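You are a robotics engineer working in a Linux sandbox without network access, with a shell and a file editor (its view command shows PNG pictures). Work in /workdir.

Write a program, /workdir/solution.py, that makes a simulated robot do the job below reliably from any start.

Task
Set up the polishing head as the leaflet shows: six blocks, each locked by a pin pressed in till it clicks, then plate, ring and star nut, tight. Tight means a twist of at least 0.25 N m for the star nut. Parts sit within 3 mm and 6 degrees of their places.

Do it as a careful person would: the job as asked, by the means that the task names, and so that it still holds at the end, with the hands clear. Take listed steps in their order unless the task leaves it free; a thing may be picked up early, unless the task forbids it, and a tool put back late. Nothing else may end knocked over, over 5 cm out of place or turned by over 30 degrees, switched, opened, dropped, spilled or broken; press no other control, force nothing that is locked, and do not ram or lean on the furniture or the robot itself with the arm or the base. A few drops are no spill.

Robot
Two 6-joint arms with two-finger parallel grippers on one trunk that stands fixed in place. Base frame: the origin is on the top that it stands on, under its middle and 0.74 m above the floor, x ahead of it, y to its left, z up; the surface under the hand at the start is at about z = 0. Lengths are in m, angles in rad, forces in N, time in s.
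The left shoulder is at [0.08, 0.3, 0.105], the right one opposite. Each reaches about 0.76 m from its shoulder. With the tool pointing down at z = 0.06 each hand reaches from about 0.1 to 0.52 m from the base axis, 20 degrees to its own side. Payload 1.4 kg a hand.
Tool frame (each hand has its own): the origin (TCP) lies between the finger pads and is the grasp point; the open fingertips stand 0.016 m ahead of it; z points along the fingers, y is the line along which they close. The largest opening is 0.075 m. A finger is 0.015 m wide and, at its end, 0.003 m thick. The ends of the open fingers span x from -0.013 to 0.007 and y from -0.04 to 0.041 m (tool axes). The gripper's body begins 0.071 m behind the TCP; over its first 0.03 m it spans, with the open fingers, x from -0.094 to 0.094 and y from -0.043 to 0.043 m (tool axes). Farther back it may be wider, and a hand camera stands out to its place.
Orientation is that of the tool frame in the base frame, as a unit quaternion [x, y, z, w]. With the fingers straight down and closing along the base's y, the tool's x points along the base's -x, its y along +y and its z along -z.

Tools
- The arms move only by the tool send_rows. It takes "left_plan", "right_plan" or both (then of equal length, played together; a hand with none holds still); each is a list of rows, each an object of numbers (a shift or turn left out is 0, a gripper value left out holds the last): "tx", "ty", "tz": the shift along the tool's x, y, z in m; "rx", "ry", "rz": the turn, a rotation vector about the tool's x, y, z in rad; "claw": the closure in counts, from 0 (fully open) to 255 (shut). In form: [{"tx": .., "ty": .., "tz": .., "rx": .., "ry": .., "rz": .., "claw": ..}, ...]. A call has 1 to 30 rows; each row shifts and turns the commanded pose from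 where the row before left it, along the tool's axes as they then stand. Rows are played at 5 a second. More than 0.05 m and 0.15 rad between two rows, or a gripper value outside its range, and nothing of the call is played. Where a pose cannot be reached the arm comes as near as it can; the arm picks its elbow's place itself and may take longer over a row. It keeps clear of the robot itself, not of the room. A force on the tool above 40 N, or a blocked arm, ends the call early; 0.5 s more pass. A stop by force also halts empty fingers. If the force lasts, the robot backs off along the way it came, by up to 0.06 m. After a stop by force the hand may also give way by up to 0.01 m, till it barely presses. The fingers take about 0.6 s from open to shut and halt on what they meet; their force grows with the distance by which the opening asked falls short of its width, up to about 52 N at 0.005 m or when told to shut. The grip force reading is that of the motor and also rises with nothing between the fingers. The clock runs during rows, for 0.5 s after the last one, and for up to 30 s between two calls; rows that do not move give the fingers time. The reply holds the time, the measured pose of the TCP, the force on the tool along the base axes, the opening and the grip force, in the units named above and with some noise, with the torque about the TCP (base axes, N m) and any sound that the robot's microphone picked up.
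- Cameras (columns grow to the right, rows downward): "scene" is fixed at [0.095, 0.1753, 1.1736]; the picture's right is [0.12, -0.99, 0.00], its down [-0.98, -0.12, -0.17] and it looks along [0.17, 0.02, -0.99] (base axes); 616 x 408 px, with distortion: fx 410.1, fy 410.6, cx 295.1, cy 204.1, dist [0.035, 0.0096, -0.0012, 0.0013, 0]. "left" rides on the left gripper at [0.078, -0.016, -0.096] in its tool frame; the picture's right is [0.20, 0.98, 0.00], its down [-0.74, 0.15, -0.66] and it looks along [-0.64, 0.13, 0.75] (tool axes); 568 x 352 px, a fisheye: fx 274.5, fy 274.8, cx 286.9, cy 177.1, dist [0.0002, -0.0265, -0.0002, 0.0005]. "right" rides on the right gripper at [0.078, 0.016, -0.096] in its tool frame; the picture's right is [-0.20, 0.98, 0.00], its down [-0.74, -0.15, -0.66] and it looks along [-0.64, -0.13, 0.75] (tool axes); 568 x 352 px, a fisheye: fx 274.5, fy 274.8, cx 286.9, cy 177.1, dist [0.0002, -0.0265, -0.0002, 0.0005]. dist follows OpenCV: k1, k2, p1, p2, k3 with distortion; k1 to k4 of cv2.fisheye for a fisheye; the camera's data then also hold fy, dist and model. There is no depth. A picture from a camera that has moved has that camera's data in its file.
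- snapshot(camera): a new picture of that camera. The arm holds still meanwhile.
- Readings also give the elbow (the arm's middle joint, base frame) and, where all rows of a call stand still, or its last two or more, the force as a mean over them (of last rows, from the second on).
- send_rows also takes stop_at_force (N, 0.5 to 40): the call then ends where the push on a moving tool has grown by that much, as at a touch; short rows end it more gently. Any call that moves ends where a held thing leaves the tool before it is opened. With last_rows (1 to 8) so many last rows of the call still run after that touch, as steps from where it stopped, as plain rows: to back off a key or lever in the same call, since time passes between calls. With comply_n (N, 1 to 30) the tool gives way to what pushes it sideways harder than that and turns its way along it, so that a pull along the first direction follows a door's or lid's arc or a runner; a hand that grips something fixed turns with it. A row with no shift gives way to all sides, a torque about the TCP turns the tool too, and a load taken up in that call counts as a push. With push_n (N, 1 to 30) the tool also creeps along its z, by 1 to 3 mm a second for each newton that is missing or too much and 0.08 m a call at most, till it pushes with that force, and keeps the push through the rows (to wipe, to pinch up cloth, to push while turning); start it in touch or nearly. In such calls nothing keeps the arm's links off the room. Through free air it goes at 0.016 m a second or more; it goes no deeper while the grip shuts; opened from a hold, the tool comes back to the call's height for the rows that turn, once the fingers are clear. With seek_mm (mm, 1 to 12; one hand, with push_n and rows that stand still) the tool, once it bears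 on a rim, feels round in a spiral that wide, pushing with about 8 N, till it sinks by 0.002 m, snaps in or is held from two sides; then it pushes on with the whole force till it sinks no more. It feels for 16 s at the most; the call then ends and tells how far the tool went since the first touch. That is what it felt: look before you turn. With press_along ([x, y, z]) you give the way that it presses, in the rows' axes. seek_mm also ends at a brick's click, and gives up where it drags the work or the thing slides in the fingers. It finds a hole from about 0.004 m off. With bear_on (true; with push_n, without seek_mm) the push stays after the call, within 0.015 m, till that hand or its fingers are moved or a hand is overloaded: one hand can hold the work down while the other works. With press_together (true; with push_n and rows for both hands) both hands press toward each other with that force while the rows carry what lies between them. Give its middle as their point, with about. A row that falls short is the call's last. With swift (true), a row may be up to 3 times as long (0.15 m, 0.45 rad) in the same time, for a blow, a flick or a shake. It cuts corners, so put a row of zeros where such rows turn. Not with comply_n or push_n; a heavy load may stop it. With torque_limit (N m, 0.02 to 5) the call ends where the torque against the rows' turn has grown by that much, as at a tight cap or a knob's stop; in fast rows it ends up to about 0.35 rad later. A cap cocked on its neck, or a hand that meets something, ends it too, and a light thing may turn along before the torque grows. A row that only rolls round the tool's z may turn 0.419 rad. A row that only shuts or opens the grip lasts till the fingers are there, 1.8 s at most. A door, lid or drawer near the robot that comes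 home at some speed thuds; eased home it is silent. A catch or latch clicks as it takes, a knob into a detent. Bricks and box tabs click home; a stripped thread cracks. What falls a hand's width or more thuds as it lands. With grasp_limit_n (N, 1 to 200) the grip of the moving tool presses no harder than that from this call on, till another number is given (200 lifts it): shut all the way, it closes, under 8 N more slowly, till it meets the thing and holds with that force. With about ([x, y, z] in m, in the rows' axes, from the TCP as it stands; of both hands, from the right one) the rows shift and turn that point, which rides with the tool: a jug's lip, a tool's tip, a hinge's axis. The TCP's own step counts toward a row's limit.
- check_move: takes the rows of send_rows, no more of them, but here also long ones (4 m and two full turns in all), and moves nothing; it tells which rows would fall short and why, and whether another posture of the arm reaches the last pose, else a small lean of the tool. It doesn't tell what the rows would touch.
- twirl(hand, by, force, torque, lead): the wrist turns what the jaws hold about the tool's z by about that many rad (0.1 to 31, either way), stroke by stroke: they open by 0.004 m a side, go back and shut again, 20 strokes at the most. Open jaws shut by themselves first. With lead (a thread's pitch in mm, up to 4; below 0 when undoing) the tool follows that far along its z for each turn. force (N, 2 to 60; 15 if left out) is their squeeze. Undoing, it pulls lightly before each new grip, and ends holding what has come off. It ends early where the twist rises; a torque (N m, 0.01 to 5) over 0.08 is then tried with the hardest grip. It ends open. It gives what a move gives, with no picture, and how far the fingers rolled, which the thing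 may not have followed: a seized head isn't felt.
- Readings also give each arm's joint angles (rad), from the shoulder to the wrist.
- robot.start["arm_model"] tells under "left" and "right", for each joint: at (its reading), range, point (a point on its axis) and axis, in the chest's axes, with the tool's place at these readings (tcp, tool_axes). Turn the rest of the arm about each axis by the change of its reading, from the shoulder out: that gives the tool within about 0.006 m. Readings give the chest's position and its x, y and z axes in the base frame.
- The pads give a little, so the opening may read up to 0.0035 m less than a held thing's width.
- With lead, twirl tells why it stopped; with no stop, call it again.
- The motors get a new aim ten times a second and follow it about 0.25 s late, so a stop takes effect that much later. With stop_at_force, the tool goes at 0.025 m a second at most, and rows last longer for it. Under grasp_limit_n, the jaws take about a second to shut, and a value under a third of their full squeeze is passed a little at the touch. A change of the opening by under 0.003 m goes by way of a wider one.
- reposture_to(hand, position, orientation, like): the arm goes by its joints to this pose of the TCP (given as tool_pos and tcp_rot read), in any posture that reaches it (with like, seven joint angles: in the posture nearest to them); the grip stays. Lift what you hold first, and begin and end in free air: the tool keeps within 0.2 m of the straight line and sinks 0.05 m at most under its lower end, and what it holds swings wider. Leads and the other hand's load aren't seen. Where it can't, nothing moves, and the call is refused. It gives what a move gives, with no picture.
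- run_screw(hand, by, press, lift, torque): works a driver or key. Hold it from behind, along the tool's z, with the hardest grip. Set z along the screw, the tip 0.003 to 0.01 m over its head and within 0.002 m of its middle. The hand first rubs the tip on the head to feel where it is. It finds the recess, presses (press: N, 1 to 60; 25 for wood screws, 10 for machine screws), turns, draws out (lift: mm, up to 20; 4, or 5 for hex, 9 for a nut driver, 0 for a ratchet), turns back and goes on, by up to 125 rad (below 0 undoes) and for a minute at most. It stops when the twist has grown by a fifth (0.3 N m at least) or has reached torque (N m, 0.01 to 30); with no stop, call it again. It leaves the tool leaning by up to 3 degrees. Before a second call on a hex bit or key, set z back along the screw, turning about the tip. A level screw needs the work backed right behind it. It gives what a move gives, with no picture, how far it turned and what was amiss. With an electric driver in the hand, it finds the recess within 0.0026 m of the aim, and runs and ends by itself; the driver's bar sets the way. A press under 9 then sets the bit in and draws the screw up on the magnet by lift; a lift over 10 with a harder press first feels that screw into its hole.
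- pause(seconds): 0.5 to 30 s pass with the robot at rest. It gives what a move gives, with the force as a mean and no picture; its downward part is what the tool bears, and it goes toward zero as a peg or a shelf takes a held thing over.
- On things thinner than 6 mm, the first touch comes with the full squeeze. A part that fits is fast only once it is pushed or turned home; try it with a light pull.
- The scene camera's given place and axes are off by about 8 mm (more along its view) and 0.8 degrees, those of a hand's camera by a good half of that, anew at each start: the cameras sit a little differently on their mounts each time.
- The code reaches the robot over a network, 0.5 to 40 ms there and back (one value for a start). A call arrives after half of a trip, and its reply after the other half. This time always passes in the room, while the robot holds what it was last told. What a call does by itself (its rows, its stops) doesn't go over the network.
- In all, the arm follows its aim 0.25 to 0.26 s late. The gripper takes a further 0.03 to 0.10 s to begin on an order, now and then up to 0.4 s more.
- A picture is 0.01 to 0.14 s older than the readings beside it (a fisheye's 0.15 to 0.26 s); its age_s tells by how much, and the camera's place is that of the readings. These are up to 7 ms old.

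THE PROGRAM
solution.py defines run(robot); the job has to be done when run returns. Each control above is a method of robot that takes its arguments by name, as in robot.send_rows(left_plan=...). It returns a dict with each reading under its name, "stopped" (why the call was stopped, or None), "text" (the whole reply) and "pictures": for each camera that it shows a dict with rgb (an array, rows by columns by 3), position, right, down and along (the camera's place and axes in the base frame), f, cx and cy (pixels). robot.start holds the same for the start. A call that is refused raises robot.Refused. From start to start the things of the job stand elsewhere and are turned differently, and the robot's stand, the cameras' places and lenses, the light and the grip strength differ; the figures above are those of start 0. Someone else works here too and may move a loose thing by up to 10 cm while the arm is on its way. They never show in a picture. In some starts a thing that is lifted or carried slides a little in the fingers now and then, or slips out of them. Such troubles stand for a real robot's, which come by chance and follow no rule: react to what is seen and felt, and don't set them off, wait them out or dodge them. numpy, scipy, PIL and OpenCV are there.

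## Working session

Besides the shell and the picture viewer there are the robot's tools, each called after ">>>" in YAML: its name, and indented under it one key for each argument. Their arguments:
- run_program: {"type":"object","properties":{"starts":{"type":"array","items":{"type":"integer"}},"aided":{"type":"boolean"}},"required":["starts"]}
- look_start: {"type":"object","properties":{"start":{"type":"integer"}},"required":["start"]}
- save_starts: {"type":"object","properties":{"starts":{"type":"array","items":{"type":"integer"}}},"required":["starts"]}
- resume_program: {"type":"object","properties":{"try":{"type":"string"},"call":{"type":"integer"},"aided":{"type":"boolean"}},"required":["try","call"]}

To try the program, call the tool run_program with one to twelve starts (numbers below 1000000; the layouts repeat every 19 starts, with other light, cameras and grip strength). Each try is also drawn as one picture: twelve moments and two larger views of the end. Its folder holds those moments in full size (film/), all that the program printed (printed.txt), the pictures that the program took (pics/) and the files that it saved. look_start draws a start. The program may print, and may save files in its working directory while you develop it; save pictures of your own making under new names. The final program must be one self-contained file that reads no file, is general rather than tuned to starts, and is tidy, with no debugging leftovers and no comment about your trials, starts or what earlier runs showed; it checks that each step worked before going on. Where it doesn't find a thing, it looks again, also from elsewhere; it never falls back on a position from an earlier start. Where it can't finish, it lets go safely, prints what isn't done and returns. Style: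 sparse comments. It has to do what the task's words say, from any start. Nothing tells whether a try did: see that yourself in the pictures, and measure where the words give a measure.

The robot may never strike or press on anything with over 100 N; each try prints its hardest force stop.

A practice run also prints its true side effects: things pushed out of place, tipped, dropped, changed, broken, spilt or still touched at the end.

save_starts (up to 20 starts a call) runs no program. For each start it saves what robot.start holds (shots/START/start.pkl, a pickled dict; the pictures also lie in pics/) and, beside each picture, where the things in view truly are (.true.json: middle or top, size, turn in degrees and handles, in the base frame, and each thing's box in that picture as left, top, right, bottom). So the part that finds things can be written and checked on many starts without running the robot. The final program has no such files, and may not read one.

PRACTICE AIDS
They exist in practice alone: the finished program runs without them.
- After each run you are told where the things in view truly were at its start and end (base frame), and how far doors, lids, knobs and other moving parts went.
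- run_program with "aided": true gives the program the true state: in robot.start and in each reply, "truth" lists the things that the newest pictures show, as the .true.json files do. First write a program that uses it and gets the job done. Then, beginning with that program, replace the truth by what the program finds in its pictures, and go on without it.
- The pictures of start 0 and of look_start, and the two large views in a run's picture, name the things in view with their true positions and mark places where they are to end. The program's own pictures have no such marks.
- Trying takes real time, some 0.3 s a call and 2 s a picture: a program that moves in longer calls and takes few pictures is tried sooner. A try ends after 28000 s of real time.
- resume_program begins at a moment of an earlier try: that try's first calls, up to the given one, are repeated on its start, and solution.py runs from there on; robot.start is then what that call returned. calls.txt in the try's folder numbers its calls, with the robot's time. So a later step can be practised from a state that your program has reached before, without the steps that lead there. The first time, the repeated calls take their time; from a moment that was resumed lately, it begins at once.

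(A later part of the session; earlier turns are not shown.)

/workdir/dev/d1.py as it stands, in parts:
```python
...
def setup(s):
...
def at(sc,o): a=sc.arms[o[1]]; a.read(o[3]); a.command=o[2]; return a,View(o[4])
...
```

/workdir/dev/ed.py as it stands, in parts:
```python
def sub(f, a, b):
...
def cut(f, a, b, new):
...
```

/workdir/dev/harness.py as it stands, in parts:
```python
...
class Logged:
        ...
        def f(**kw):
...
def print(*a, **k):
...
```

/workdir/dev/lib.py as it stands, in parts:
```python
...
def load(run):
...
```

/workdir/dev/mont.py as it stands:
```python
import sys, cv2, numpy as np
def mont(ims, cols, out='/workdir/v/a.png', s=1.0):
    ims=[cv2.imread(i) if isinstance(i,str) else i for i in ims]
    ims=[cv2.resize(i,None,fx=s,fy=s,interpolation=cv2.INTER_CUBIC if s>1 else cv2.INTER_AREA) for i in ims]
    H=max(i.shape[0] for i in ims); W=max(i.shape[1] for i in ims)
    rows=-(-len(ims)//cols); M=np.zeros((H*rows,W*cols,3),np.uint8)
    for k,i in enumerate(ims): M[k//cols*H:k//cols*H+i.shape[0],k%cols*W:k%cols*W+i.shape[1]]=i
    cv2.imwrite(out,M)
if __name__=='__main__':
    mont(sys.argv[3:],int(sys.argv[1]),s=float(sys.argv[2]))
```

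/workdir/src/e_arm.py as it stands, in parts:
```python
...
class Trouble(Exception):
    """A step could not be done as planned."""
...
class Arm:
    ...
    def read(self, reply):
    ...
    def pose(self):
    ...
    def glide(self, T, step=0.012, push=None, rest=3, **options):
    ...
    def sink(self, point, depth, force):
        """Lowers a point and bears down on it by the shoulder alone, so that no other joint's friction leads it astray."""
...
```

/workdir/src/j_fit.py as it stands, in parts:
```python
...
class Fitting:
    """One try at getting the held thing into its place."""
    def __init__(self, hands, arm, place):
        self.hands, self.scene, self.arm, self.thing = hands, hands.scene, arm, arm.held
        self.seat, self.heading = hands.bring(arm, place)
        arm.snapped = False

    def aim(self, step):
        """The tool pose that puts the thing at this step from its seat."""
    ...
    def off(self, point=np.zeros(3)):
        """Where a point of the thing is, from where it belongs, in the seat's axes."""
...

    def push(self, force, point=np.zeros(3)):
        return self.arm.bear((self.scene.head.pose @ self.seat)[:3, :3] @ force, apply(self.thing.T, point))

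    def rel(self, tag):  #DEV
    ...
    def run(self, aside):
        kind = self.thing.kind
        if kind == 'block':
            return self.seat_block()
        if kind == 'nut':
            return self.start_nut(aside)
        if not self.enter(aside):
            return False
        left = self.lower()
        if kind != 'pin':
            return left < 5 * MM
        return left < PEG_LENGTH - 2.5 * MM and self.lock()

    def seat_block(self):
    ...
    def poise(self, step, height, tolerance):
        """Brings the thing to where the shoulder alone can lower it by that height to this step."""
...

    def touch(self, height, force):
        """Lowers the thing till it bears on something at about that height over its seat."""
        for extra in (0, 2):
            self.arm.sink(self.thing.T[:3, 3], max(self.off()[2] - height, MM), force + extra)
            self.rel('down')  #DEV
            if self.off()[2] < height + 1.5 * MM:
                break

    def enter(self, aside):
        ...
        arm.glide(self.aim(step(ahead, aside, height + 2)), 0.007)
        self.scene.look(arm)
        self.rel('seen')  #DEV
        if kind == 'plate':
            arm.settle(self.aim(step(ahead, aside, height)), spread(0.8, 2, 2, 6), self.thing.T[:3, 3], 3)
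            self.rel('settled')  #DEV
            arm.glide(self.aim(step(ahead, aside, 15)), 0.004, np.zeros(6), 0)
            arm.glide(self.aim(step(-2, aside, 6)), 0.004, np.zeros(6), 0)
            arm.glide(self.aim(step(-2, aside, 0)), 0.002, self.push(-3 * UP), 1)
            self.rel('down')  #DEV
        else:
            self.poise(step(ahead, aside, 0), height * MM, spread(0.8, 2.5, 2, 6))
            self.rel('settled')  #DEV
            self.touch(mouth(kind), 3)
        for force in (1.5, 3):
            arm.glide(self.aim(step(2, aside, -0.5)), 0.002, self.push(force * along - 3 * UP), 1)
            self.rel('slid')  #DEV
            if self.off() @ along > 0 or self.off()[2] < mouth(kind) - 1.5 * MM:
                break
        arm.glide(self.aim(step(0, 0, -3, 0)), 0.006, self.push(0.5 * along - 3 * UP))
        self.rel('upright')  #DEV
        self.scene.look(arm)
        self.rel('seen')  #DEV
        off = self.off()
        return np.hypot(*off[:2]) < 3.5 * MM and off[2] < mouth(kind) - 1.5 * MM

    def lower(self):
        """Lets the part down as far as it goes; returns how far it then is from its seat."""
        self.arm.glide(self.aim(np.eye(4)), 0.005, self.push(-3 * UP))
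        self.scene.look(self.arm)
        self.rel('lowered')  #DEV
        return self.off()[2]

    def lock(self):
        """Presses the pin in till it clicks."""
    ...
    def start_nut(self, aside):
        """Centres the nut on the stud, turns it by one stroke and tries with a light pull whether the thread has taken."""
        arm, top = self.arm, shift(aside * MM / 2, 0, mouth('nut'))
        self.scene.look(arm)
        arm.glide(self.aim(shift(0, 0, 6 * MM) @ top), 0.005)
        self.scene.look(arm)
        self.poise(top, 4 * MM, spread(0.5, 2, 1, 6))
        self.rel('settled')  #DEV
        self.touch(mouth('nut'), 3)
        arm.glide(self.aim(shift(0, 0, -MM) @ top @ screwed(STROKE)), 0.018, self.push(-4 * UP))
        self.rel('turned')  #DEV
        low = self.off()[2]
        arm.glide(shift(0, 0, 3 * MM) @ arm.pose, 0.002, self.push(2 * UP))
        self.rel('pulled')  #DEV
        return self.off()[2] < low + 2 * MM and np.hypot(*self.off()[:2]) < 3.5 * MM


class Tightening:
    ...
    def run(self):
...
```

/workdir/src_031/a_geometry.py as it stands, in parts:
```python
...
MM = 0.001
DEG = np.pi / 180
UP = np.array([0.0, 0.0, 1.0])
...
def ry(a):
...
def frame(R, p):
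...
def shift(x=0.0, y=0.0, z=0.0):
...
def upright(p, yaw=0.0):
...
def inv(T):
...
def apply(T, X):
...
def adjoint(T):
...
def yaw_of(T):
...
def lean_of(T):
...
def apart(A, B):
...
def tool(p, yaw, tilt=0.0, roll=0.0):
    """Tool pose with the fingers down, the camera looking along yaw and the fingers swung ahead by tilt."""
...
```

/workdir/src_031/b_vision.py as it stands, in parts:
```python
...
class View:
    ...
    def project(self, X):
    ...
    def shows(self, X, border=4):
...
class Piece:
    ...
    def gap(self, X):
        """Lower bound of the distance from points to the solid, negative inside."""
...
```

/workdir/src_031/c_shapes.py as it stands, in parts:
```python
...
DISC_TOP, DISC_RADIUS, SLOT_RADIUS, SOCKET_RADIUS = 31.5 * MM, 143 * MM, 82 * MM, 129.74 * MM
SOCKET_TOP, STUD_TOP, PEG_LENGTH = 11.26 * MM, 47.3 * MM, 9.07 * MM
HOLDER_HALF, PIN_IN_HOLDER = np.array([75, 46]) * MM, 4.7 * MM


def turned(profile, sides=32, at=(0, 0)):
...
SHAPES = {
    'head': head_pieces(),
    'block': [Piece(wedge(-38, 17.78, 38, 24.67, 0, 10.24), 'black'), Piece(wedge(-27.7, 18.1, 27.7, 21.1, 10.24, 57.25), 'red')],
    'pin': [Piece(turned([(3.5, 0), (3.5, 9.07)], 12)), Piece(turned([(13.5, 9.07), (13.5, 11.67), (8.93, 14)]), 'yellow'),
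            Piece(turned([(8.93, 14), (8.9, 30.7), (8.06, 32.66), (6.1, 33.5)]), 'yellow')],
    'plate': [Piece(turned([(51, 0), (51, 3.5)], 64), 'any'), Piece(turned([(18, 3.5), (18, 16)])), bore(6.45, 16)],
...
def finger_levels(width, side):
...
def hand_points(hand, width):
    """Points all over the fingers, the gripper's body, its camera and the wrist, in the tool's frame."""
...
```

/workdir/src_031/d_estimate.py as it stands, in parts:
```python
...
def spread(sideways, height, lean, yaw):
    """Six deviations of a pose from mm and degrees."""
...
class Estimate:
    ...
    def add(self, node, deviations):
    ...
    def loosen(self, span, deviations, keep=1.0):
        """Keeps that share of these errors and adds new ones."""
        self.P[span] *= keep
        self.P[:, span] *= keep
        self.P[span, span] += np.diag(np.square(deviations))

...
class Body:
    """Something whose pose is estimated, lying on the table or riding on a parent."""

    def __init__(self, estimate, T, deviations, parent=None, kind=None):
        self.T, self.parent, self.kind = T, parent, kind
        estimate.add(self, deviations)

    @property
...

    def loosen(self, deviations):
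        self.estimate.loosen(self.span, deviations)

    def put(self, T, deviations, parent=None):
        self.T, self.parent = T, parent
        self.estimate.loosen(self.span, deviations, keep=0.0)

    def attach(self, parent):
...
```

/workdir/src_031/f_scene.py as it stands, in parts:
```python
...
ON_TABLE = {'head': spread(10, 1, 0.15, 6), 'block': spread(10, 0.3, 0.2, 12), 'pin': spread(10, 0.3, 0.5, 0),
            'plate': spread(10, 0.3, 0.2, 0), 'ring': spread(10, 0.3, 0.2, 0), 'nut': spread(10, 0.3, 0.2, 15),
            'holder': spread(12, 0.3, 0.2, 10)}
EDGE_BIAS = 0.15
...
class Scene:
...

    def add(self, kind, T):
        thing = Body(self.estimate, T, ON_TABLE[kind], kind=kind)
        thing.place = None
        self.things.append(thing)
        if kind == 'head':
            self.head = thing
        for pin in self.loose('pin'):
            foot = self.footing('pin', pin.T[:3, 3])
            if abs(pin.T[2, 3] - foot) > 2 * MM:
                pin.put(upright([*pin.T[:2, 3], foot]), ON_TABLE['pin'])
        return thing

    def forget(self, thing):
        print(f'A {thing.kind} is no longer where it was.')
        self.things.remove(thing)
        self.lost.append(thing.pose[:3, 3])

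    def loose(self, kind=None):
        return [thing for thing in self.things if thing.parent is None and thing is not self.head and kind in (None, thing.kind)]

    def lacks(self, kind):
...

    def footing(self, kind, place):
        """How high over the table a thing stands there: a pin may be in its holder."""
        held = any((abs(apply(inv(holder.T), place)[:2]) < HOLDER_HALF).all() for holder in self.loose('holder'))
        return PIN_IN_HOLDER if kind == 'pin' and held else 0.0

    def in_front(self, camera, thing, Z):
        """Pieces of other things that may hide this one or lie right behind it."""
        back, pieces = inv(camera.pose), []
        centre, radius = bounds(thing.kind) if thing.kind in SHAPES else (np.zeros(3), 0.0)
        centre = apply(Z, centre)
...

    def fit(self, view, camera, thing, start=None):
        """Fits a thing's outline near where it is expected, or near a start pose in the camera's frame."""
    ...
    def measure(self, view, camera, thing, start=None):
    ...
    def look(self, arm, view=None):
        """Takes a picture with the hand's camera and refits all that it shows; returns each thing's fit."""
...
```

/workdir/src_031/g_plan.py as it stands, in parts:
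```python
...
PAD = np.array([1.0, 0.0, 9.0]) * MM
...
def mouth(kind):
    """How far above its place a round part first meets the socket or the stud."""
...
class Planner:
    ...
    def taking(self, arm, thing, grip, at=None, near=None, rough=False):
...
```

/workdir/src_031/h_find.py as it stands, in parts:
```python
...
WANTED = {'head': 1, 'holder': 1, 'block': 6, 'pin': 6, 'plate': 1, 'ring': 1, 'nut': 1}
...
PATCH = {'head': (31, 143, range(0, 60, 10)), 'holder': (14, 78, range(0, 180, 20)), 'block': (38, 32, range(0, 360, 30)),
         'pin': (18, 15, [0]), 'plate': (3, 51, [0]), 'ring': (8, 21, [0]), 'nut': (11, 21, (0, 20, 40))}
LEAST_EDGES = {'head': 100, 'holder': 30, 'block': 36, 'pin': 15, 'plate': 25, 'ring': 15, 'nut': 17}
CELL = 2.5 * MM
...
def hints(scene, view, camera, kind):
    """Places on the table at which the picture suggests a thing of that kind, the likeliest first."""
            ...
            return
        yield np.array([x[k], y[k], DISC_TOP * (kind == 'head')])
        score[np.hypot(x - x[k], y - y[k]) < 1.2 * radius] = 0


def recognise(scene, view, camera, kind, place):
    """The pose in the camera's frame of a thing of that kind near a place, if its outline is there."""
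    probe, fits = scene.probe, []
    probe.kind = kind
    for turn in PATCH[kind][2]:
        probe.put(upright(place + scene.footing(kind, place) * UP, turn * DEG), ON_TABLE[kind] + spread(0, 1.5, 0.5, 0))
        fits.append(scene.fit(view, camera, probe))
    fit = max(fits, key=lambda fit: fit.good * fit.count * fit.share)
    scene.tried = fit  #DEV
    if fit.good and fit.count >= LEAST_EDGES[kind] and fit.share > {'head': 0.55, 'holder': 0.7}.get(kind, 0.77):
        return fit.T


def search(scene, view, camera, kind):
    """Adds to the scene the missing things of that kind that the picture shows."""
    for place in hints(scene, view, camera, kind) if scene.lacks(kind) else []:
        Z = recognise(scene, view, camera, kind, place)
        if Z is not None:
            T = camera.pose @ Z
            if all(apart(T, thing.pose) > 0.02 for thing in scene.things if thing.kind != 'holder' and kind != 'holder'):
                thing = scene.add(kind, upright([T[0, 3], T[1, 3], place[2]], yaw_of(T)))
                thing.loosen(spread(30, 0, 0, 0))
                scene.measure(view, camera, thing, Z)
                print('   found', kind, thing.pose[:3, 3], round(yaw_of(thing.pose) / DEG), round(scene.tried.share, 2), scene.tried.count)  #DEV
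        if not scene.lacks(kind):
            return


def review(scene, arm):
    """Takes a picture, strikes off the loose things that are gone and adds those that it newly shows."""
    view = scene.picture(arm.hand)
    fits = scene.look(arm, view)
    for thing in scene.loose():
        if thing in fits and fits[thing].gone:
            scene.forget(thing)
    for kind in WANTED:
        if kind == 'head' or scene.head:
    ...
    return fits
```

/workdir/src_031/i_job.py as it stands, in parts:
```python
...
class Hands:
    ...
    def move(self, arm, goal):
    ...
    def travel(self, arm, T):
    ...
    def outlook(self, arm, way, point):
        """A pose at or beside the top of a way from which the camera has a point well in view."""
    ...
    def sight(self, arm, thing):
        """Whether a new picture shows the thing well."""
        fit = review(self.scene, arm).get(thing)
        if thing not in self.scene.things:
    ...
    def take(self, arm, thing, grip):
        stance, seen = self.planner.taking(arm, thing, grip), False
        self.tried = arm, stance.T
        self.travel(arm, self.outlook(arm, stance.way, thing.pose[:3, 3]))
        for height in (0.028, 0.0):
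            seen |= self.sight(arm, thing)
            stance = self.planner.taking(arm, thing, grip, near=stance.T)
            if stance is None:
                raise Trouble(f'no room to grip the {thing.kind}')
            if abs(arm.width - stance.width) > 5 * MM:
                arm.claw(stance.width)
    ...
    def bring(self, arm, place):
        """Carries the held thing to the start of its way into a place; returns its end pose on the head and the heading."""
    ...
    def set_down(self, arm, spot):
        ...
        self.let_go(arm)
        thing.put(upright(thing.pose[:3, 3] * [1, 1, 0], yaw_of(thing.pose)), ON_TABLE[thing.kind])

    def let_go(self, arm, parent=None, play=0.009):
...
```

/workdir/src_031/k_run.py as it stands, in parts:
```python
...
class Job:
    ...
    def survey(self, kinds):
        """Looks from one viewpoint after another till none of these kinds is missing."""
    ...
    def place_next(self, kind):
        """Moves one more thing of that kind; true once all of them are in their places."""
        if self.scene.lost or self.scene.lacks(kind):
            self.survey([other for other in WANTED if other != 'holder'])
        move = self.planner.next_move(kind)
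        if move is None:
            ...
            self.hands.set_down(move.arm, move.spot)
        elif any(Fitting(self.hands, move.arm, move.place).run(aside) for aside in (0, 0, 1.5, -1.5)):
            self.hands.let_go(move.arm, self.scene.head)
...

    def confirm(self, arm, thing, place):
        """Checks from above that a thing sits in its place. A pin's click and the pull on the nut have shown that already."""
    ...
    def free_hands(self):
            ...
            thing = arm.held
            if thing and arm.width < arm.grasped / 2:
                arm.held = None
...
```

```bash
cd /workdir && python3 - <<'EOF'
exec(open('dev/ed.py').read())
F='src/j_fit.py'
sub(F,"""            arm.glide(self.aim(step(-2, aside, 0)), 0.002, self.push(-3 * UP), 1)
            self.rel('down')  #DEV
        else:
            self.poise(step(ahead, aside, 0), height * MM, spread(0.8, 2.5, 2, 6))
            self.rel('settled')  #DEV
            self.touch(mouth(kind), 3)
""","""        else:
            self.poise(step(ahead, aside, 0), height * MM, spread(0.8, 2.5, 2, 6))
            self.rel('settled')  #DEV
        self.touch(mouth(kind), 3)
""")
sub(F,"""    def touch(self, height, force):
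        \"\"\"Lowers the thing till it bears on something at about that height over its seat.\"\"\"
        for extra in (0, 2):
            self.arm.sink(self.thing.T[:3, 3], max(self.off()[2] - height, MM), force + extra)
            self.rel('down')  #DEV
            if self.off()[2] < height + 1.5 * MM:
                break
""","""    def touch(self):
        \"\"\"Lowers the thing till it bears on the mouth of its place.\"\"\"
        for force in (3, 5):
            self.arm.sink(self.thing.T[:3, 3], max(self.above(), MM), force)
            self.rel('down')  #DEV
            if self.above() < 1.5 * MM:
                break
""")
sub(F,"self.touch(mouth(kind), 3)","self.touch()")
sub(F,"self.touch(mouth('nut'), 3)","self.touch()")
sub(F,"""    def push(self, force,""","""    def above(self):
        return self.off()[2] - mouth(self.thing.kind)

    def push(self, force,""")
sub(F,"self.off()[2] < mouth(kind) - 1.5 * MM:\n","self.above() < -1.5 * MM:\n")
sub(F,"""        off = self.off()
        return np.hypot(*off[:2]) < 3.5 * MM and off[2] < mouth(kind) - 1.5 * MM
""","""        return np.hypot(*self.off()[:2]) < 3.5 * MM and self.above() < -1.5 * MM
""")
sub(F,"""        left = self.lower()
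        if kind != 'pin':
            return left < 5 * MM
        return left < PEG_LENGTH - 2.5 * MM and self.lock()
""","""        self.lower()
        return self.above() < -2.5 * MM and self.lock() if kind == 'pin' else self.off()[2] < 5 * MM
""")
sub(F,'''        """Lets the part down as far as it goes; returns how far it then is from its seat."""
''','')
sub(F,"""        self.rel('lowered')  #DEV
        return self.off()[2]
""","""        self.rel('lowered')  #DEV
""")
sub(F,"""        self.seat, self.heading = hands.bring(arm, place)
        arm.snapped = False
""","""        self.seat, self.heading = hands.bring(arm, place)
""")

K='src/k_run.py'
cut(K,"        elif any(Fitting(","    def confirm(",'''        else:
            self.insert(move.arm, move.place)
            self.hands.let_go(move.arm, self.scene.head)
            self.confirm(move.arm, move.thing, move.place)
        return sum(thing.kind == kind and thing.place is not None for thing in self.scene.things) == WANTED[kind]

    def insert(self, arm, place):
        """Tries to fit the held thing, a little to either side if need be, and then with the hand turned another way."""
        kind, arm.snapped = arm.held.kind, False
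        for _ in range(3):
            try:
                if any(Fitting(self.hands, arm, place).run(aside) for aside in (0, 0, 1.5, -1.5)):
                    return
            except Blocked as trouble:
                if kind == 'pin' and arm.snapped:
                    return
                print(f'Trouble: {trouble}.')
            print('Trouble: stance barred')  #DEV
            self.planner.barred.append(self.hands.tried)
        raise Trouble(f'the {kind} does not go in')

''')
sub(K,"if thing and arm.width < arm.grasped / 2:","if arm.dropped:")
sub(K,"""        if self.scene.lost or self.scene.lacks(kind):
            self.survey([other for other in WANTED if other != 'holder'])
""","""        if self.scene.lost or not any(thing.kind == kind and thing.place is None for thing in self.scene.things):
            self.survey([other for other in WANTED if other != 'holder'])
""")

H='src/h_find.py'
sub(H,"def review(scene, arm):","def review(scene, arm, sought=None):")
sub(H,"""    for thing in scene.loose():
        if thing in fits and fits[thing].gone:
            scene.forget(thing)
""","""    for thing, fit in fits.items():
        plain = fit.seen >= 24 and np.linalg.norm((thing.pose - arm.camera.pose)[:3, 3]) < 0.35
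        if fit.gone and thing in scene.loose() and (plain or thing is sought):
            scene.forget(thing)
""")
J='src/i_job.py'
sub(J,"review(self.scene, arm).get(thing)","review(self.scene, arm, thing).get(thing)")
sub(J,"""        stance, seen = self.planner.taking(arm, thing, grip), False
        self.tried = arm, stance.T
        self.travel(arm, self.outlook(arm, stance.way, thing.pose[:3, 3]))
        for height in (0.028, 0.0):
            seen |= self.sight(arm, thing)
            stance = self.planner.taking(arm, thing, grip, near=stance.T)
            if stance is None:
                raise Trouble(f'no room to grip the {thing.kind}')
""","""        def plan(near=None):
            found = self.planner.taking(arm, thing, grip, near=near)
            if found is None:
                raise Trouble(f'no room to grip the {thing.kind}')
            return found

        stance, seen = plan(), False
        self.tried = arm, stance.T
        self.travel(arm, self.outlook(arm, stance.way, thing.pose[:3, 3]))
        for height in (0.028, 0.0):
            seen |= self.sight(arm, thing)
            stance = plan(stance.T)
""")
EOF
grep -n "no clear way" -B12 runs/031_start4/notes.txt | cut -c1-200 | tail -30; grep -n "Trouble\|MOVE pin" runs/031_start4/notes.txt | cut -c1-120 | head -50
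```

```text
480-  [829] send_rows: heard: snap
481-     pressed 10 1260.9 [ 0.2  0.4 -8.7 -0.2 -0.   0.2]
482-  [835] look left 0.5s he0:0.86/1 bl1:1.00/1 bl6:0.69/1! pi15:0.96/1 bl4:0.95/1 pi8:0.92/1! pi7:1.00/0
483-   seated pin [ 0.8  0.4  0.3  0.1  2.7 60.4] (True, 27)
484-CHECKPOINT 835  t=1265.1
485-Trouble: no pin is found that can be put in place.
486-CHECKPOINT 835  t=1265.1
487-MOVE pin 835 1265.1 [ 0.08 -0.07 -0.  ] right None tilt 30 0.0178
488-  [840] look right 0.7s he0:0.74/1 pi13:0.97/1 ho16:0.91/2 bl2:0.86/0! bl5:0.94/0 bl4:1.00/0 bl6:0.92/0! bl1:0.85/0!
489-  [846] look right 0.4s pi13:0.87/3 pi9:0.95/2 bl2:0.52/1! bl4:0.44/0!
490-   grip miss [-0.6 -0.8 -1.1 -0.  -0.4  0.3] gap 12.0
491-   width 0.0166
492:Trouble: no clear way for the right arm.
118:MOVE pin 242 365.4 [ 0.3  -0.14  0.  ] left 5 tilt 22 0.0178
174:Trouble: the pin does not go in.
177:MOVE pin 332 497.9 [ 0.36 -0.09  0.  ] left 5 tilt 30 0.0178
183:Trouble: the pin cannot be fitted as it is held.
186:MOVE pin 359 551.3 [ 0.3  -0.09  0.  ] left 0 tilt 15 0.0178
235:Trouble: the pin does not go in.
238:MOVE pin 445 674.3 [0.37 0.36 0.  ] left 0 tilt 22 0.0178
287:Trouble: the pin does not go in.
290:MOVE pin 526 793.9 [ 0.29  0.48 -0.  ] left 0 tilt 15 0.0178
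339:Trouble: the pin does not go in.
342:MOVE pin 609 913.8 [ 0.35 -0.15  0.  ] left 0 tilt 40 0.0178
366:MOVE pin 651 980.7 [ 0.33  0.36 -0.  ] left 2 tilt 30 0.0178
389:MOVE pin 686 1044.3 [ 0.35 -0.2   0.  ] right 4 tilt 30 0.0178
438:MOVE pin 758 1149.4 [0.31 0.42 0.  ] left 3 tilt 0 0.0178
462:MOVE pin 799 1214.9 [0.22 0.07 0.  ] left 1 tilt 0 0.0178
485:Trouble: no pin is found that can be put in place.
487:MOVE pin 835 1265.1 [ 0.08 -0.07 -0.  ] right None tilt 30 0.0178
492:Trouble: no clear way for the right arm.
495:MOVE pin 862 1317.6 [ 0.36 -0.42 -0.  ] right None tilt 22 0.0178
502:MOVE pin 885 1352.6 [ 0.16 -0.    0.  ] left 5 tilt 22 0.0178
557:Trouble: the pin does not go in.
560:MOVE pin 981 1486.2 [0.34 0.4  0.  ] left 5 tilt 30 0.0178
566:Trouble: the pin cannot be fitted as it is held.
569:MOVE pin 1005 1523.3 [0.38 0.36 0.  ] left None tilt 15 0.0178
576:Trouble: no pin is found that can be put in place.
```

```bash
cd /workdir/dev && cat > g1.py <<'EOF'
from lib import *
L=frame(ry(102.5*DEG),[0,0,15.7*MM])
fl=SHAPES['pin'][1]
def dense(width):
    pts=[]
    for side in(-1,1):
        lv=finger_levels(width,side); lv[0,:,2]=15*MM
        for a,b in zip(lv,lv[1:]):
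            for s in np.linspace(0,1,25):
                r=a+s*(b-a)
                for i in range(4): pts.append(np.linspace(r[i],r[(i+1)%4],12))
    return np.vstack(pts)
D=dense(0.0178); H=hand_points('left',0.03)
print('lowest of lying pin',apply(L,np.vstack([p.points for p in SHAPES['pin']]))[:,2].min())
for tilt in(-140,-130,-120,-102,-90,-75,-66,-62,-60,-58,58,62,75,90,102,120,135):
    out=[]
    for h in(22,24,26,28,30):
        T=tool([0,0,h*MM],0,tilt*DEG)@shift(*-PAD)
        out.append('%5.1f'%(fl.gap(apply(T,D)).min()/MM))
    T=tool([0,0,26*MM],0,tilt*DEG)@shift(*-PAD)
    best=[]
    for turn in(0,np.pi):
        P=L@upright([0,0,0],turn)@T; X=apply(P,H); best.append((round(X[:,2].min()/MM,1),round(np.degrees(np.arctan2(-P[2,0],-P[2,2])))))
    X=apply(shift(0,0,DISC_TOP+SOCKET_TOP-PEG_LENGTH)@T,H)
    print(tilt,'flange gap',*out,'table gap, tilt',max(best),'at socket lowest %.0f'%(X[:,2].min()/MM))
EOF
python3 g1.py
```

```text
lowest of lying pin -5.846390776761967e-06
-140 flange gap  -2.3  -2.2  -2.2  -2.1  -1.9 table gap, tilt (np.float64(2.6), -37) at socket lowest -198
-130 flange gap  -2.3  -2.2  -2.2  -2.2  -2.1 table gap, tilt (np.float64(2.7), -28) at socket lowest -175
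-120 flange gap  -2.3  -2.3  -2.1  -2.3  -2.1 table gap, tilt (np.float64(3.0), -17) at socket lowest -145
-102 flange gap  -2.3  -2.3  -2.2  -2.1  -2.1 table gap, tilt (np.float64(4.0), 0) at socket lowest -75
-90 flange gap  -2.3  -2.2  -2.1  -1.7  -1.1 table gap, tilt (np.float64(3.0), 12) at socket lowest -35
-75 flange gap  -2.2  -1.5  -0.1   1.5   3.0 table gap, tilt (np.float64(2.2), 27) at socket lowest -13
-66 flange gap  -1.4   0.3   2.1   3.9   5.7 table gap, tilt (np.float64(2.0), 36) at socket lowest 3
-62 flange gap  -0.8   1.0   2.8   4.6   6.4 table gap, tilt (np.float64(1.9), 40) at socket lowest 11
-60 flange gap  -0.5   1.3   3.0   4.8   6.6 table gap, tilt (np.float64(1.9), 42) at socket lowest 14
-58 flange gap  -0.3   1.5   3.3   5.1   6.9 table gap, tilt (np.float64(1.9), 44) at socket lowest 18
58 flange gap   0.1   2.1   4.1   6.1   8.1 table gap, tilt (np.float64(-3.7), -44) at socket lowest 25
62 flange gap   0.3   2.3   4.3   6.3   8.3 table gap, tilt (np.float64(2.6), -40) at socket lowest 17
75 flange gap   1.2   3.1   5.1   7.1   9.1 table gap, tilt (np.float64(2.7), -27) at socket lowest -10
90 flange gap   2.5   4.5   6.5   8.5  10.5 table gap, tilt (np.float64(3.2), -12) at socket lowest -35
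102 flange gap   1.8   3.6   5.5   7.3   9.2 table gap, tilt (np.float64(4.0), 0) at socket lowest -62
120 flange gap  -0.9   0.6   2.2   3.7   5.3 table gap, tilt (np.float64(2.7), 17) at socket lowest -92
135 flange gap  -2.0  -1.6  -1.1   0.0   1.2 table gap, tilt (np.float64(2.1), 32) at socket lowest -124
```

```bash
cd /workdir && python3 - <<'EOF'
exec(open('dev/ed.py').read())
C='src/c_shapes.py'
sub(C,"HOLDER_HALF, PIN_IN_HOLDER = np.array([75, 46]) * MM, 4.7 * MM\n","HOLDER_HALF, PIN_IN_HOLDER = np.array([75, 46]) * MM, 4.7 * MM\nFALLEN = frame(ry(102.5 * DEG), [0, 0, 15.7 * MM])\n")
D='src/d_estimate.py'
sub(D,'''        """Keeps that share of these errors and adds new ones."""
''','''        """Keeps that share of these errors and adds new ones, given one by one or as the columns of a matrix."""
        errors = np.diag(deviations) if np.ndim(deviations) == 1 else deviations
''')
sub(D,"self.P[span, span] += np.diag(np.square(deviations))","self.P[span, span] += errors @ errors.T")
sub(D,'''    def __init__(self, estimate, T, deviations, parent=None, kind=None):
        self.T, self.parent, self.kind = T, parent, kind
        estimate.add(self, deviations)
''','''    place, fallen = None, False

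    def __init__(self, estimate, T, deviations, parent=None, kind=None):
        self.T, self.parent, self.kind = T, parent, kind
        estimate.add(self, deviations)

    @property
    def rest(self):
        """How it rests on the table."""
        return FALLEN if self.fallen else np.eye(4)
''')
sub(D,'''    def loosen(self, deviations):
        self.estimate.loosen(self.span, deviations)

    def put(self, T, deviations, parent=None):
        self.T, self.parent = T, parent
        self.estimate.loosen(self.span, deviations, keep=0.0)
''','''    def loosen(self, deviations, keep=1.0):
        self.estimate.loosen(self.span, adjoint(inv(self.rest)) * deviations, keep)

    def put(self, T, deviations, parent=None):
        self.T, self.parent = T, parent
        self.loosen(deviations, keep=0.0)
''')
S='src/f_scene.py'
sub(S,"""            'holder': spread(12, 0.3, 0.2, 10)}""","""            'holder': spread(12, 0.3, 0.2, 10), 'fallen': spread(10, 0.3, 0.7, 15)}""")
cut(S,"    def add(self, kind, T):","    def forget(",'''    def add(self, kind, T):
        thing = Body(self.estimate, T, np.zeros(6), kind=kind)
        self.lay(thing, T)
        self.things.append(thing)
        if kind == 'head':
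            self.head = thing
        for pin in self.loose('pin') if kind == 'holder' else []:
            if not pin.fallen and abs(pin.T[2, 3] - self.footing('pin', pin.T[:3, 3])) > 2 * MM:
                self.lay(pin, pin.T)
        return thing

    def lay(self, thing, T):
        """Takes a thing to rest on the table near that pose."""
        thing.fallen = lean_of(T) > 45 * DEG
        if thing.fallen:
            thing.put(upright([*T[:2, 3], 0], np.arctan2(T[1, 2], T[0, 2])) @ FALLEN, ON_TABLE['fallen'])
        else:
            thing.put(upright([*T[:2, 3], self.footing(thing.kind, T[:3, 3])], yaw_of(T)), ON_TABLE[thing.kind])

''')
cut(S,"    def footing(","    def in_front(",'''    def footing(self, kind, place):
        """How high over the table a thing's frame lies there: a pin may stand in its holder."""
        held = any((abs(apply(inv(holder.T), place)[:2]) < HOLDER_HALF).all() for holder in self.loose('holder'))
        return {'head': DISC_TOP, 'pin': held * PIN_IN_HOLDER}.get(kind, 0.0)

''')
H='src/h_find.py'
sub(H,"yield np.array([x[k], y[k], DISC_TOP * (kind == 'head')])","yield np.array([x[k], y[k], 0.0])")
cut(H,"def recognise(","def review(",'''def recognise(scene, view, camera, kind, place):
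    """The pose in the camera's frame of a thing of that kind near a place, if its outline is there."""
    probe = scene.probe
    probe.kind = kind
    guesses = [[upright(place, turn * DEG) for turn in PATCH[kind][2]]]
    if kind == 'pin':
        guesses.append([upright(place, turn * DEG) @ shift(-0.018) @ FALLEN for turn in range(0, 360, 30)])
    for group in guesses:
        fits = []
        for T in group:
            scene.lay(probe, T)
            probe.loosen(spread(0, 1.5, 0.5, 0))
            fits.append(scene.fit(view, camera, probe))
        fit = max(fits, key=lambda fit: fit.good * fit.count * fit.share)
        scene.tried = fit  #DEV
        least = LEAST_EDGES['fallen' if probe.fallen else kind]
        if fit.good and fit.count >= least and fit.share > {'head': 0.55, 'holder': 0.7}.get(kind, 0.77):
            return fit.T


def search(scene, view, camera, kind):
    """Adds to the scene the missing things of that kind that the picture shows."""
    for place in hints(scene, view, camera, kind) if scene.lacks(kind) else []:
        Z = recognise(scene, view, camera, kind, place)
        if Z is not None:
            T = camera.pose @ Z
            if all(apart(T, thing.pose) > 0.02 for thing in scene.things if thing.kind != 'holder' and kind != 'holder'):
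                thing = scene.add(kind, T)
                thing.loosen(spread(30, 0, 0, 0))
                scene.measure(view, camera, thing, Z)
                print('   found', kind, thing.fallen, thing.pose[:3, 3], round(yaw_of(thing.pose @ inv(thing.rest)) / DEG), round(scene.tried.share, 2), scene.tried.count)  #DEV
        if not scene.lacks(kind):
            return


''')
sub(H,"'pin': 15, 'plate'","'pin': 15, 'fallen': 20, 'plate'")
J='src/i_job.py'
sub(J,"        thing.put(upright(thing.pose[:3, 3] * [1, 1, 0], yaw_of(thing.pose)), ON_TABLE[thing.kind])\n","        self.scene.lay(thing, thing.pose)\n")
EOF
cat dev/d1.py; ls runs/030_start2* | head
```

```text
from k1 import *
import k1
LAY=pickle.load(open('lay2.pkl','rb'))
def setup(s):
    st,out=pickle.load(open(f'/workdir/runs/030_start{s}/survey.pkl','rb')); rb=Rb(); rb.start=st; rb.n=0; Scene.look=k1._look
    tr=true_things(LAY[s]); hold=[t for t in LAY[s] if 'holder' in t['name']]
    if hold: tr.append(('holder',upright([*hold[0]['centre'][:2],0],hold[0]['yaw']*DEG),hold[0]))
    return rb,out,tr
def at(sc,o): a=sc.arms[o[1]]; a.read(o[3]); a.command=o[2]; return a,View(o[4])
PER={'head':60,'holder':180,'block':360,'nut':60}
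def err(tr,kind,T):
    k,P,_=min((t for t in tr if t[0]==kind),key=lambda t:apart(t[1],T)); return apart(P,T)/MM, abs(wrap(yaw_of(T)-yaw_of(P),PER[kind]*DEG))/DEG if kind in PER else 0
if __name__=='__main__':
  R=[]
  for s in map(int,sys.argv[1:]):
    rb,out,tr=setup(s); sc=Scene(rb); sc.add('head',tr[0][1]); t0=time.time()
    for i,o in enumerate(out):
        if o[0]=='head': sc.look(*at(sc,o))
    for i,o in enumerate(out):
        if o[0]!='survey': continue
        a,v=at(sc,o); sc.look(a,v)
        for kind in list(WANTED)[1:]:
            for p in hints(sc,v,a.camera,kind):
                Z=recognise(sc,v,a.camera,kind,p); f=sc.tried; e=err(tr,kind,a.camera.pose@f.T)
                R.append((s,i,kind,*e,f.share,f.count,f.good,Z is not None,max([r.count*r.share for r in f.rivals]+[0]),p,np.linalg.norm(f.T[:3,3])))
    print(s,time.time()-t0,flush=True)
  pickle.dump(R,open(f'/tmp/d1_{sys.argv[1]}.pkl','wb'))
calls.txt
film
film.png
fit_0012.jpg
fit_0015.jpg
fit_0018.jpg
fit_0053.jpg
fit_0056.jpg
fit_0059.jpg
log.pkl
```

```bash
cd /workdir/dev && cat > d4.py <<'EOF'
from d1 import *
for s in map(int,sys.argv[1:]):
    rb,out,tr=setup(s); sc=Scene(rb); sc.add('head',tr[0][1]); t0=time.time()
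    for k,P,t in tr:
        if k=='holder': sc.add(k,P)
    for o in out:
        if o[0]=='head': sc.look(*at(sc,o))
    for i,o in enumerate(out):
        if o[0]!='survey': continue
        a,v=at(sc,o); sc.look(a,v); sc.probe.kind='pin'
        for p in hints(sc,v,a.camera,'pin'):
            res=[]
            for group in [[upright(p)],[upright(p, turn * DEG) @ shift(-0.018) @ FALLEN for turn in range(0, 360, 30)]]:
                fits=[]
                for T in group:
                    sc.lay(sc.probe,T); sc.probe.loosen(spread(0,1.5,.5,0)); fits.append(sc.fit(v,a.camera,sc.probe))
                res.append(max(fits,key=lambda f:f.good*f.count*f.share))
            k,P,t=min((t for t in tr if t[0] not in('holder','head')),key=lambda t:np.linalg.norm(t[1][:2,3]-p[:2]))
            u,l=res; up=u.good and u.count>=15 and u.share>.77; ly=l.good and l.count>=15 and l.share>.7
            if t['tilt']>45 or (ly and not up):
                T=a.camera.pose@l.T
                print(s,i,k,t['tilt'],'d%.0f'%(np.linalg.norm(P[:2,3]-p[:2])/MM),'dist %.2f'%np.linalg.norm(u.T[:3,3]),'up %.2f %d'%(u.share,u.count),'lying %.2f %d'%(l.share,l.count),T[:2,3].round(3),round(np.degrees(np.arctan2(T[1,2],T[0,2]))))
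    print(s,'%.0fs'%(time.time()-t0),flush=True)
EOF
python3 - <<'EOF'
import pickle
L=pickle.load(open('/workdir/dev/lay2.pkl','rb')); print([(t['centre'],t.get('tilt')) for t in L[2] if 'pin' in t['name']])
EOF
(python3 d4.py 2 0 1 3 4 5 > /tmp/a.txt &  python3 d4.py 6 7 8 9 10 11 > /tmp/b.txt; wait); cat /tmp/a.txt /tmp/b.txt
```

```text
[([0.26, -0.255, 0.021], 0), ([0.312, -0.243, 0.021], 0), ([0.325, -0.295, 0.021], 0), ([0.338, -0.348, 0.021], 0), ([0.299, -0.302, 0.007], 0), ([0.196, -0.217, 0.017], 0), ([0.136, -0.209, 0.012], 102)]
2 6 pin 102 d16 dist 0.40 up 0.32 7 lying 0.71 17 [ 0.13 -0.21] 9
2 8 pin 102 d12 dist 0.40 up 0.32 7 lying 0.71 17 [ 0.12 -0.21] 9
2 9 pin 102 d15 dist 0.44 up 0.40 8 lying 0.73 16 [ 0.13 -0.22] 15
2 21 pin 102 d12 dist 0.47 up 0.32 6 lying 1.00 15 [ 0.13 -0.22] 18
2 20sTraceback (most recent call last):
  File "/workdir/dev/d4.py", line 3, in <module>
    rb,out,tr=setup(s); sc=Scene(rb); sc.add('head',tr[0][1]); t0=time.time()
              ~~~~~^^^
  File "/workdir/dev/d1.py", line 5, in setup
    st,out=pickle.load(open(f'/workdir/runs/030_start{s}/survey.pkl','rb')); rb=Rb(); rb.start=st; rb.n=0; Scene.look=k1._look
                       ~~~~^^^^^^^^^^^^^^^^^^^^^^^^^^^^^^^^^^^^^^^^^^^^^^^
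FileNotFoundError: [Errno 2] No such file or directory: '/workdir/runs/030_start6/survey.pkl'
Traceback (most recent call last):
  File "/workdir/dev/d4.py", line 3, in <module>
    rb,out,tr=setup(s); sc=Scene(rb); sc.add('head',tr[0][1]); t0=time.time()
              ~~~~~^^^
  File "/workdir/dev/d1.py", line 5, in setup
    st,out=pickle.load(open(f'/workdir/runs/030_start{s}/survey.pkl','rb')); rb=Rb(); rb.start=st; rb.n=0; Scene.look=k1._look
                       ~~~~^^^^^^^^^^^^^^^^^^^^^^^^^^^^^^^^^^^^^^^^^^^^^^^
FileNotFoundError: [Errno 2] No such file or directory: '/workdir/runs/030_start0/survey.pkl'
```

```bash
cd /workdir/dev && ls ../runs/ | grep -E "^030" | tr '\n' ' '; (python3 d4.py $(ls ../runs | grep ^030 | sed 's/030_start//' | grep -v '^2$' | head -4) > /tmp/a.txt &  python3 d4.py $(ls ../runs | grep ^030 | sed 's/030_start//' | grep -v '^2$' | tail -n +5) > /tmp/b.txt; wait); cat /tmp/a.txt /tmp/b.txt
cat > d5.py <<'EOF'
from d1 import *
rb,out,tr=setup(2); sc=Scene(rb); sc.add('head',tr[0][1]); ims=[]
for o in out:
    if o[0]=='head': sc.look(*at(sc,o))
for i,o in enumerate(out):
    if o[0]!='survey': continue
    a,v=at(sc,o); sc.look(a,v); X=apply(inv(a.camera.pose),[[0.136,-0.209,0.012]])
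    if v.shows(X)[0]:
        u=v.project(X)[0].astype(int); im=np.pad(v.rgb,((40,40),(40,40),(0,0)))[u[1]:u[1]+80,u[0]:u[0]+80]
        im=cv2.resize(im[...,::-1].astype(np.uint8),None,fx=3,fy=3,interpolation=cv2.INTER_CUBIC); cv2.putText(im,f'{i} {o[1][0]} {np.linalg.norm(X):.2f}',(3,14),0,.5,(255,255,255)); ims.append(im)
cv2.imwrite('../v/a.png',np.hstack(ims[:7])); print(len(ims))
EOF
python3 d5.py
```

```text
030_start1 030_start11 030_start12 030_start13 030_start15 030_start17 030_start18 030_start2 030_start4 030_start5 030_start7 030_start9 1 12 pin 0 d21 dist 0.36 up 0.00 0 lying 0.74 17 [ 0.38 -0.26] 25
1 32s
11 19 block 0 d287 dist 0.49 up 0.39 7 lying 0.88 15 [0.67 0.08] 36
11 35s
12 33s
13 36s
15 22s
17 19 block 0 d238 dist 0.46 up 0.55 11 lying 0.83 15 [0.62 0.24] 55
17 27s
18 19 block 0 d322 dist 0.50 up 0.53 9 lying 0.88 15 [0.69 0.22] 53
18 40s
4 31s
5 20 block 0 d156 dist 0.44 up 0.45 9 lying 0.79 15 [0.62 0.42] 57
5 35s
7 30s
9 29s
6
```

View /workdir/v/a.png

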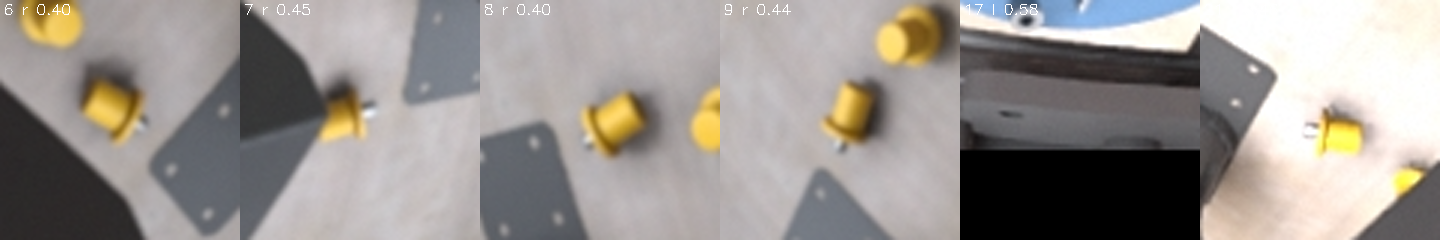

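```bash
cd /workdir/dev && cat > d5.py <<'EOF'
from d1 import *
rb,out,tr=setup(2); sc=Scene(rb); sc.add('head',tr[0][1]); ims=[]
for o in out:
    if o[0]=='head': sc.look(*at(sc,o))
for i,o in enumerate(out):
    if o[0]!='survey': continue
    a,v=at(sc,o); sc.look(a,v); X=apply(inv(a.camera.pose),[[0.136,-0.209,0.012]])
    if i in(6,8,9,21):
        sc.probe.kind='pin'; fits=[]
        p=min(hints(sc,v,a.camera,'pin'),key=lambda p:np.linalg.norm(p-[.136,-.209,0]))
        for T in [upright(p, turn * DEG) @ shift(-0.018) @ FALLEN for turn in range(0, 360, 30)]:
            sc.lay(sc.probe,T); sc.probe.loosen(spread(0,1.5,.5,0)); fits.append(sc.fit(v,a.camera,sc.probe))
        f=max(fits,key=lambda f:f.good*f.count*f.share); print([(x.count,x.seen) for x in fits])
        u=v.project(X)[0].astype(int); im=np.pad(v.rgb,((25,25),(25,25),(0,0)))[u[1]:u[1]+50,u[0]:u[0]+50]
        im=cv2.resize(im[...,::-1].astype(np.uint8),None,fx=7,fy=7,interpolation=cv2.INTER_CUBIC)
        good=np.zeros(len(f.found),bool); good[np.flatnonzero(f.found)[abs(f.r)<.9]]=True
        for q,g,fo in zip(v.project(apply(f.T,f.samples.X)),good,f.found): cv2.circle(im,tuple(((q-u+25.5)*7).astype(int).tolist()),2,(0,255,0) if g else (255,0,255) if fo else (0,0,255),-1)
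        ims.append(im)
cv2.imwrite('../v/a.png',np.hstack(ims[:7]))
EOF
python3 d5.py
```

```text
[(17, 24), (16, 24), (7, 16), (9, 21), (8, 20), (10, 22), (7, 20), (9, 20), (7, 21), (6, 19), (6, 15), (7, 25)]
[(17, 24), (16, 23), (9, 24), (8, 15), (8, 21), (9, 20), (7, 20), (7, 20), (7, 21), (10, 20), (7, 16), (9, 25)]
[(16, 23), (17, 21), (7, 15), (7, 20), (9, 19), (8, 16), (9, 17), (8, 19), (0, 15), (8, 19), (9, 22), (7, 23)]
[(13, 16), (14, 14), (7, 19), (9, 19), (8, 20), (6, 20), (6, 15), (6, 18), (6, 17), (7, 17), (6, 17), (6, 18)]
```

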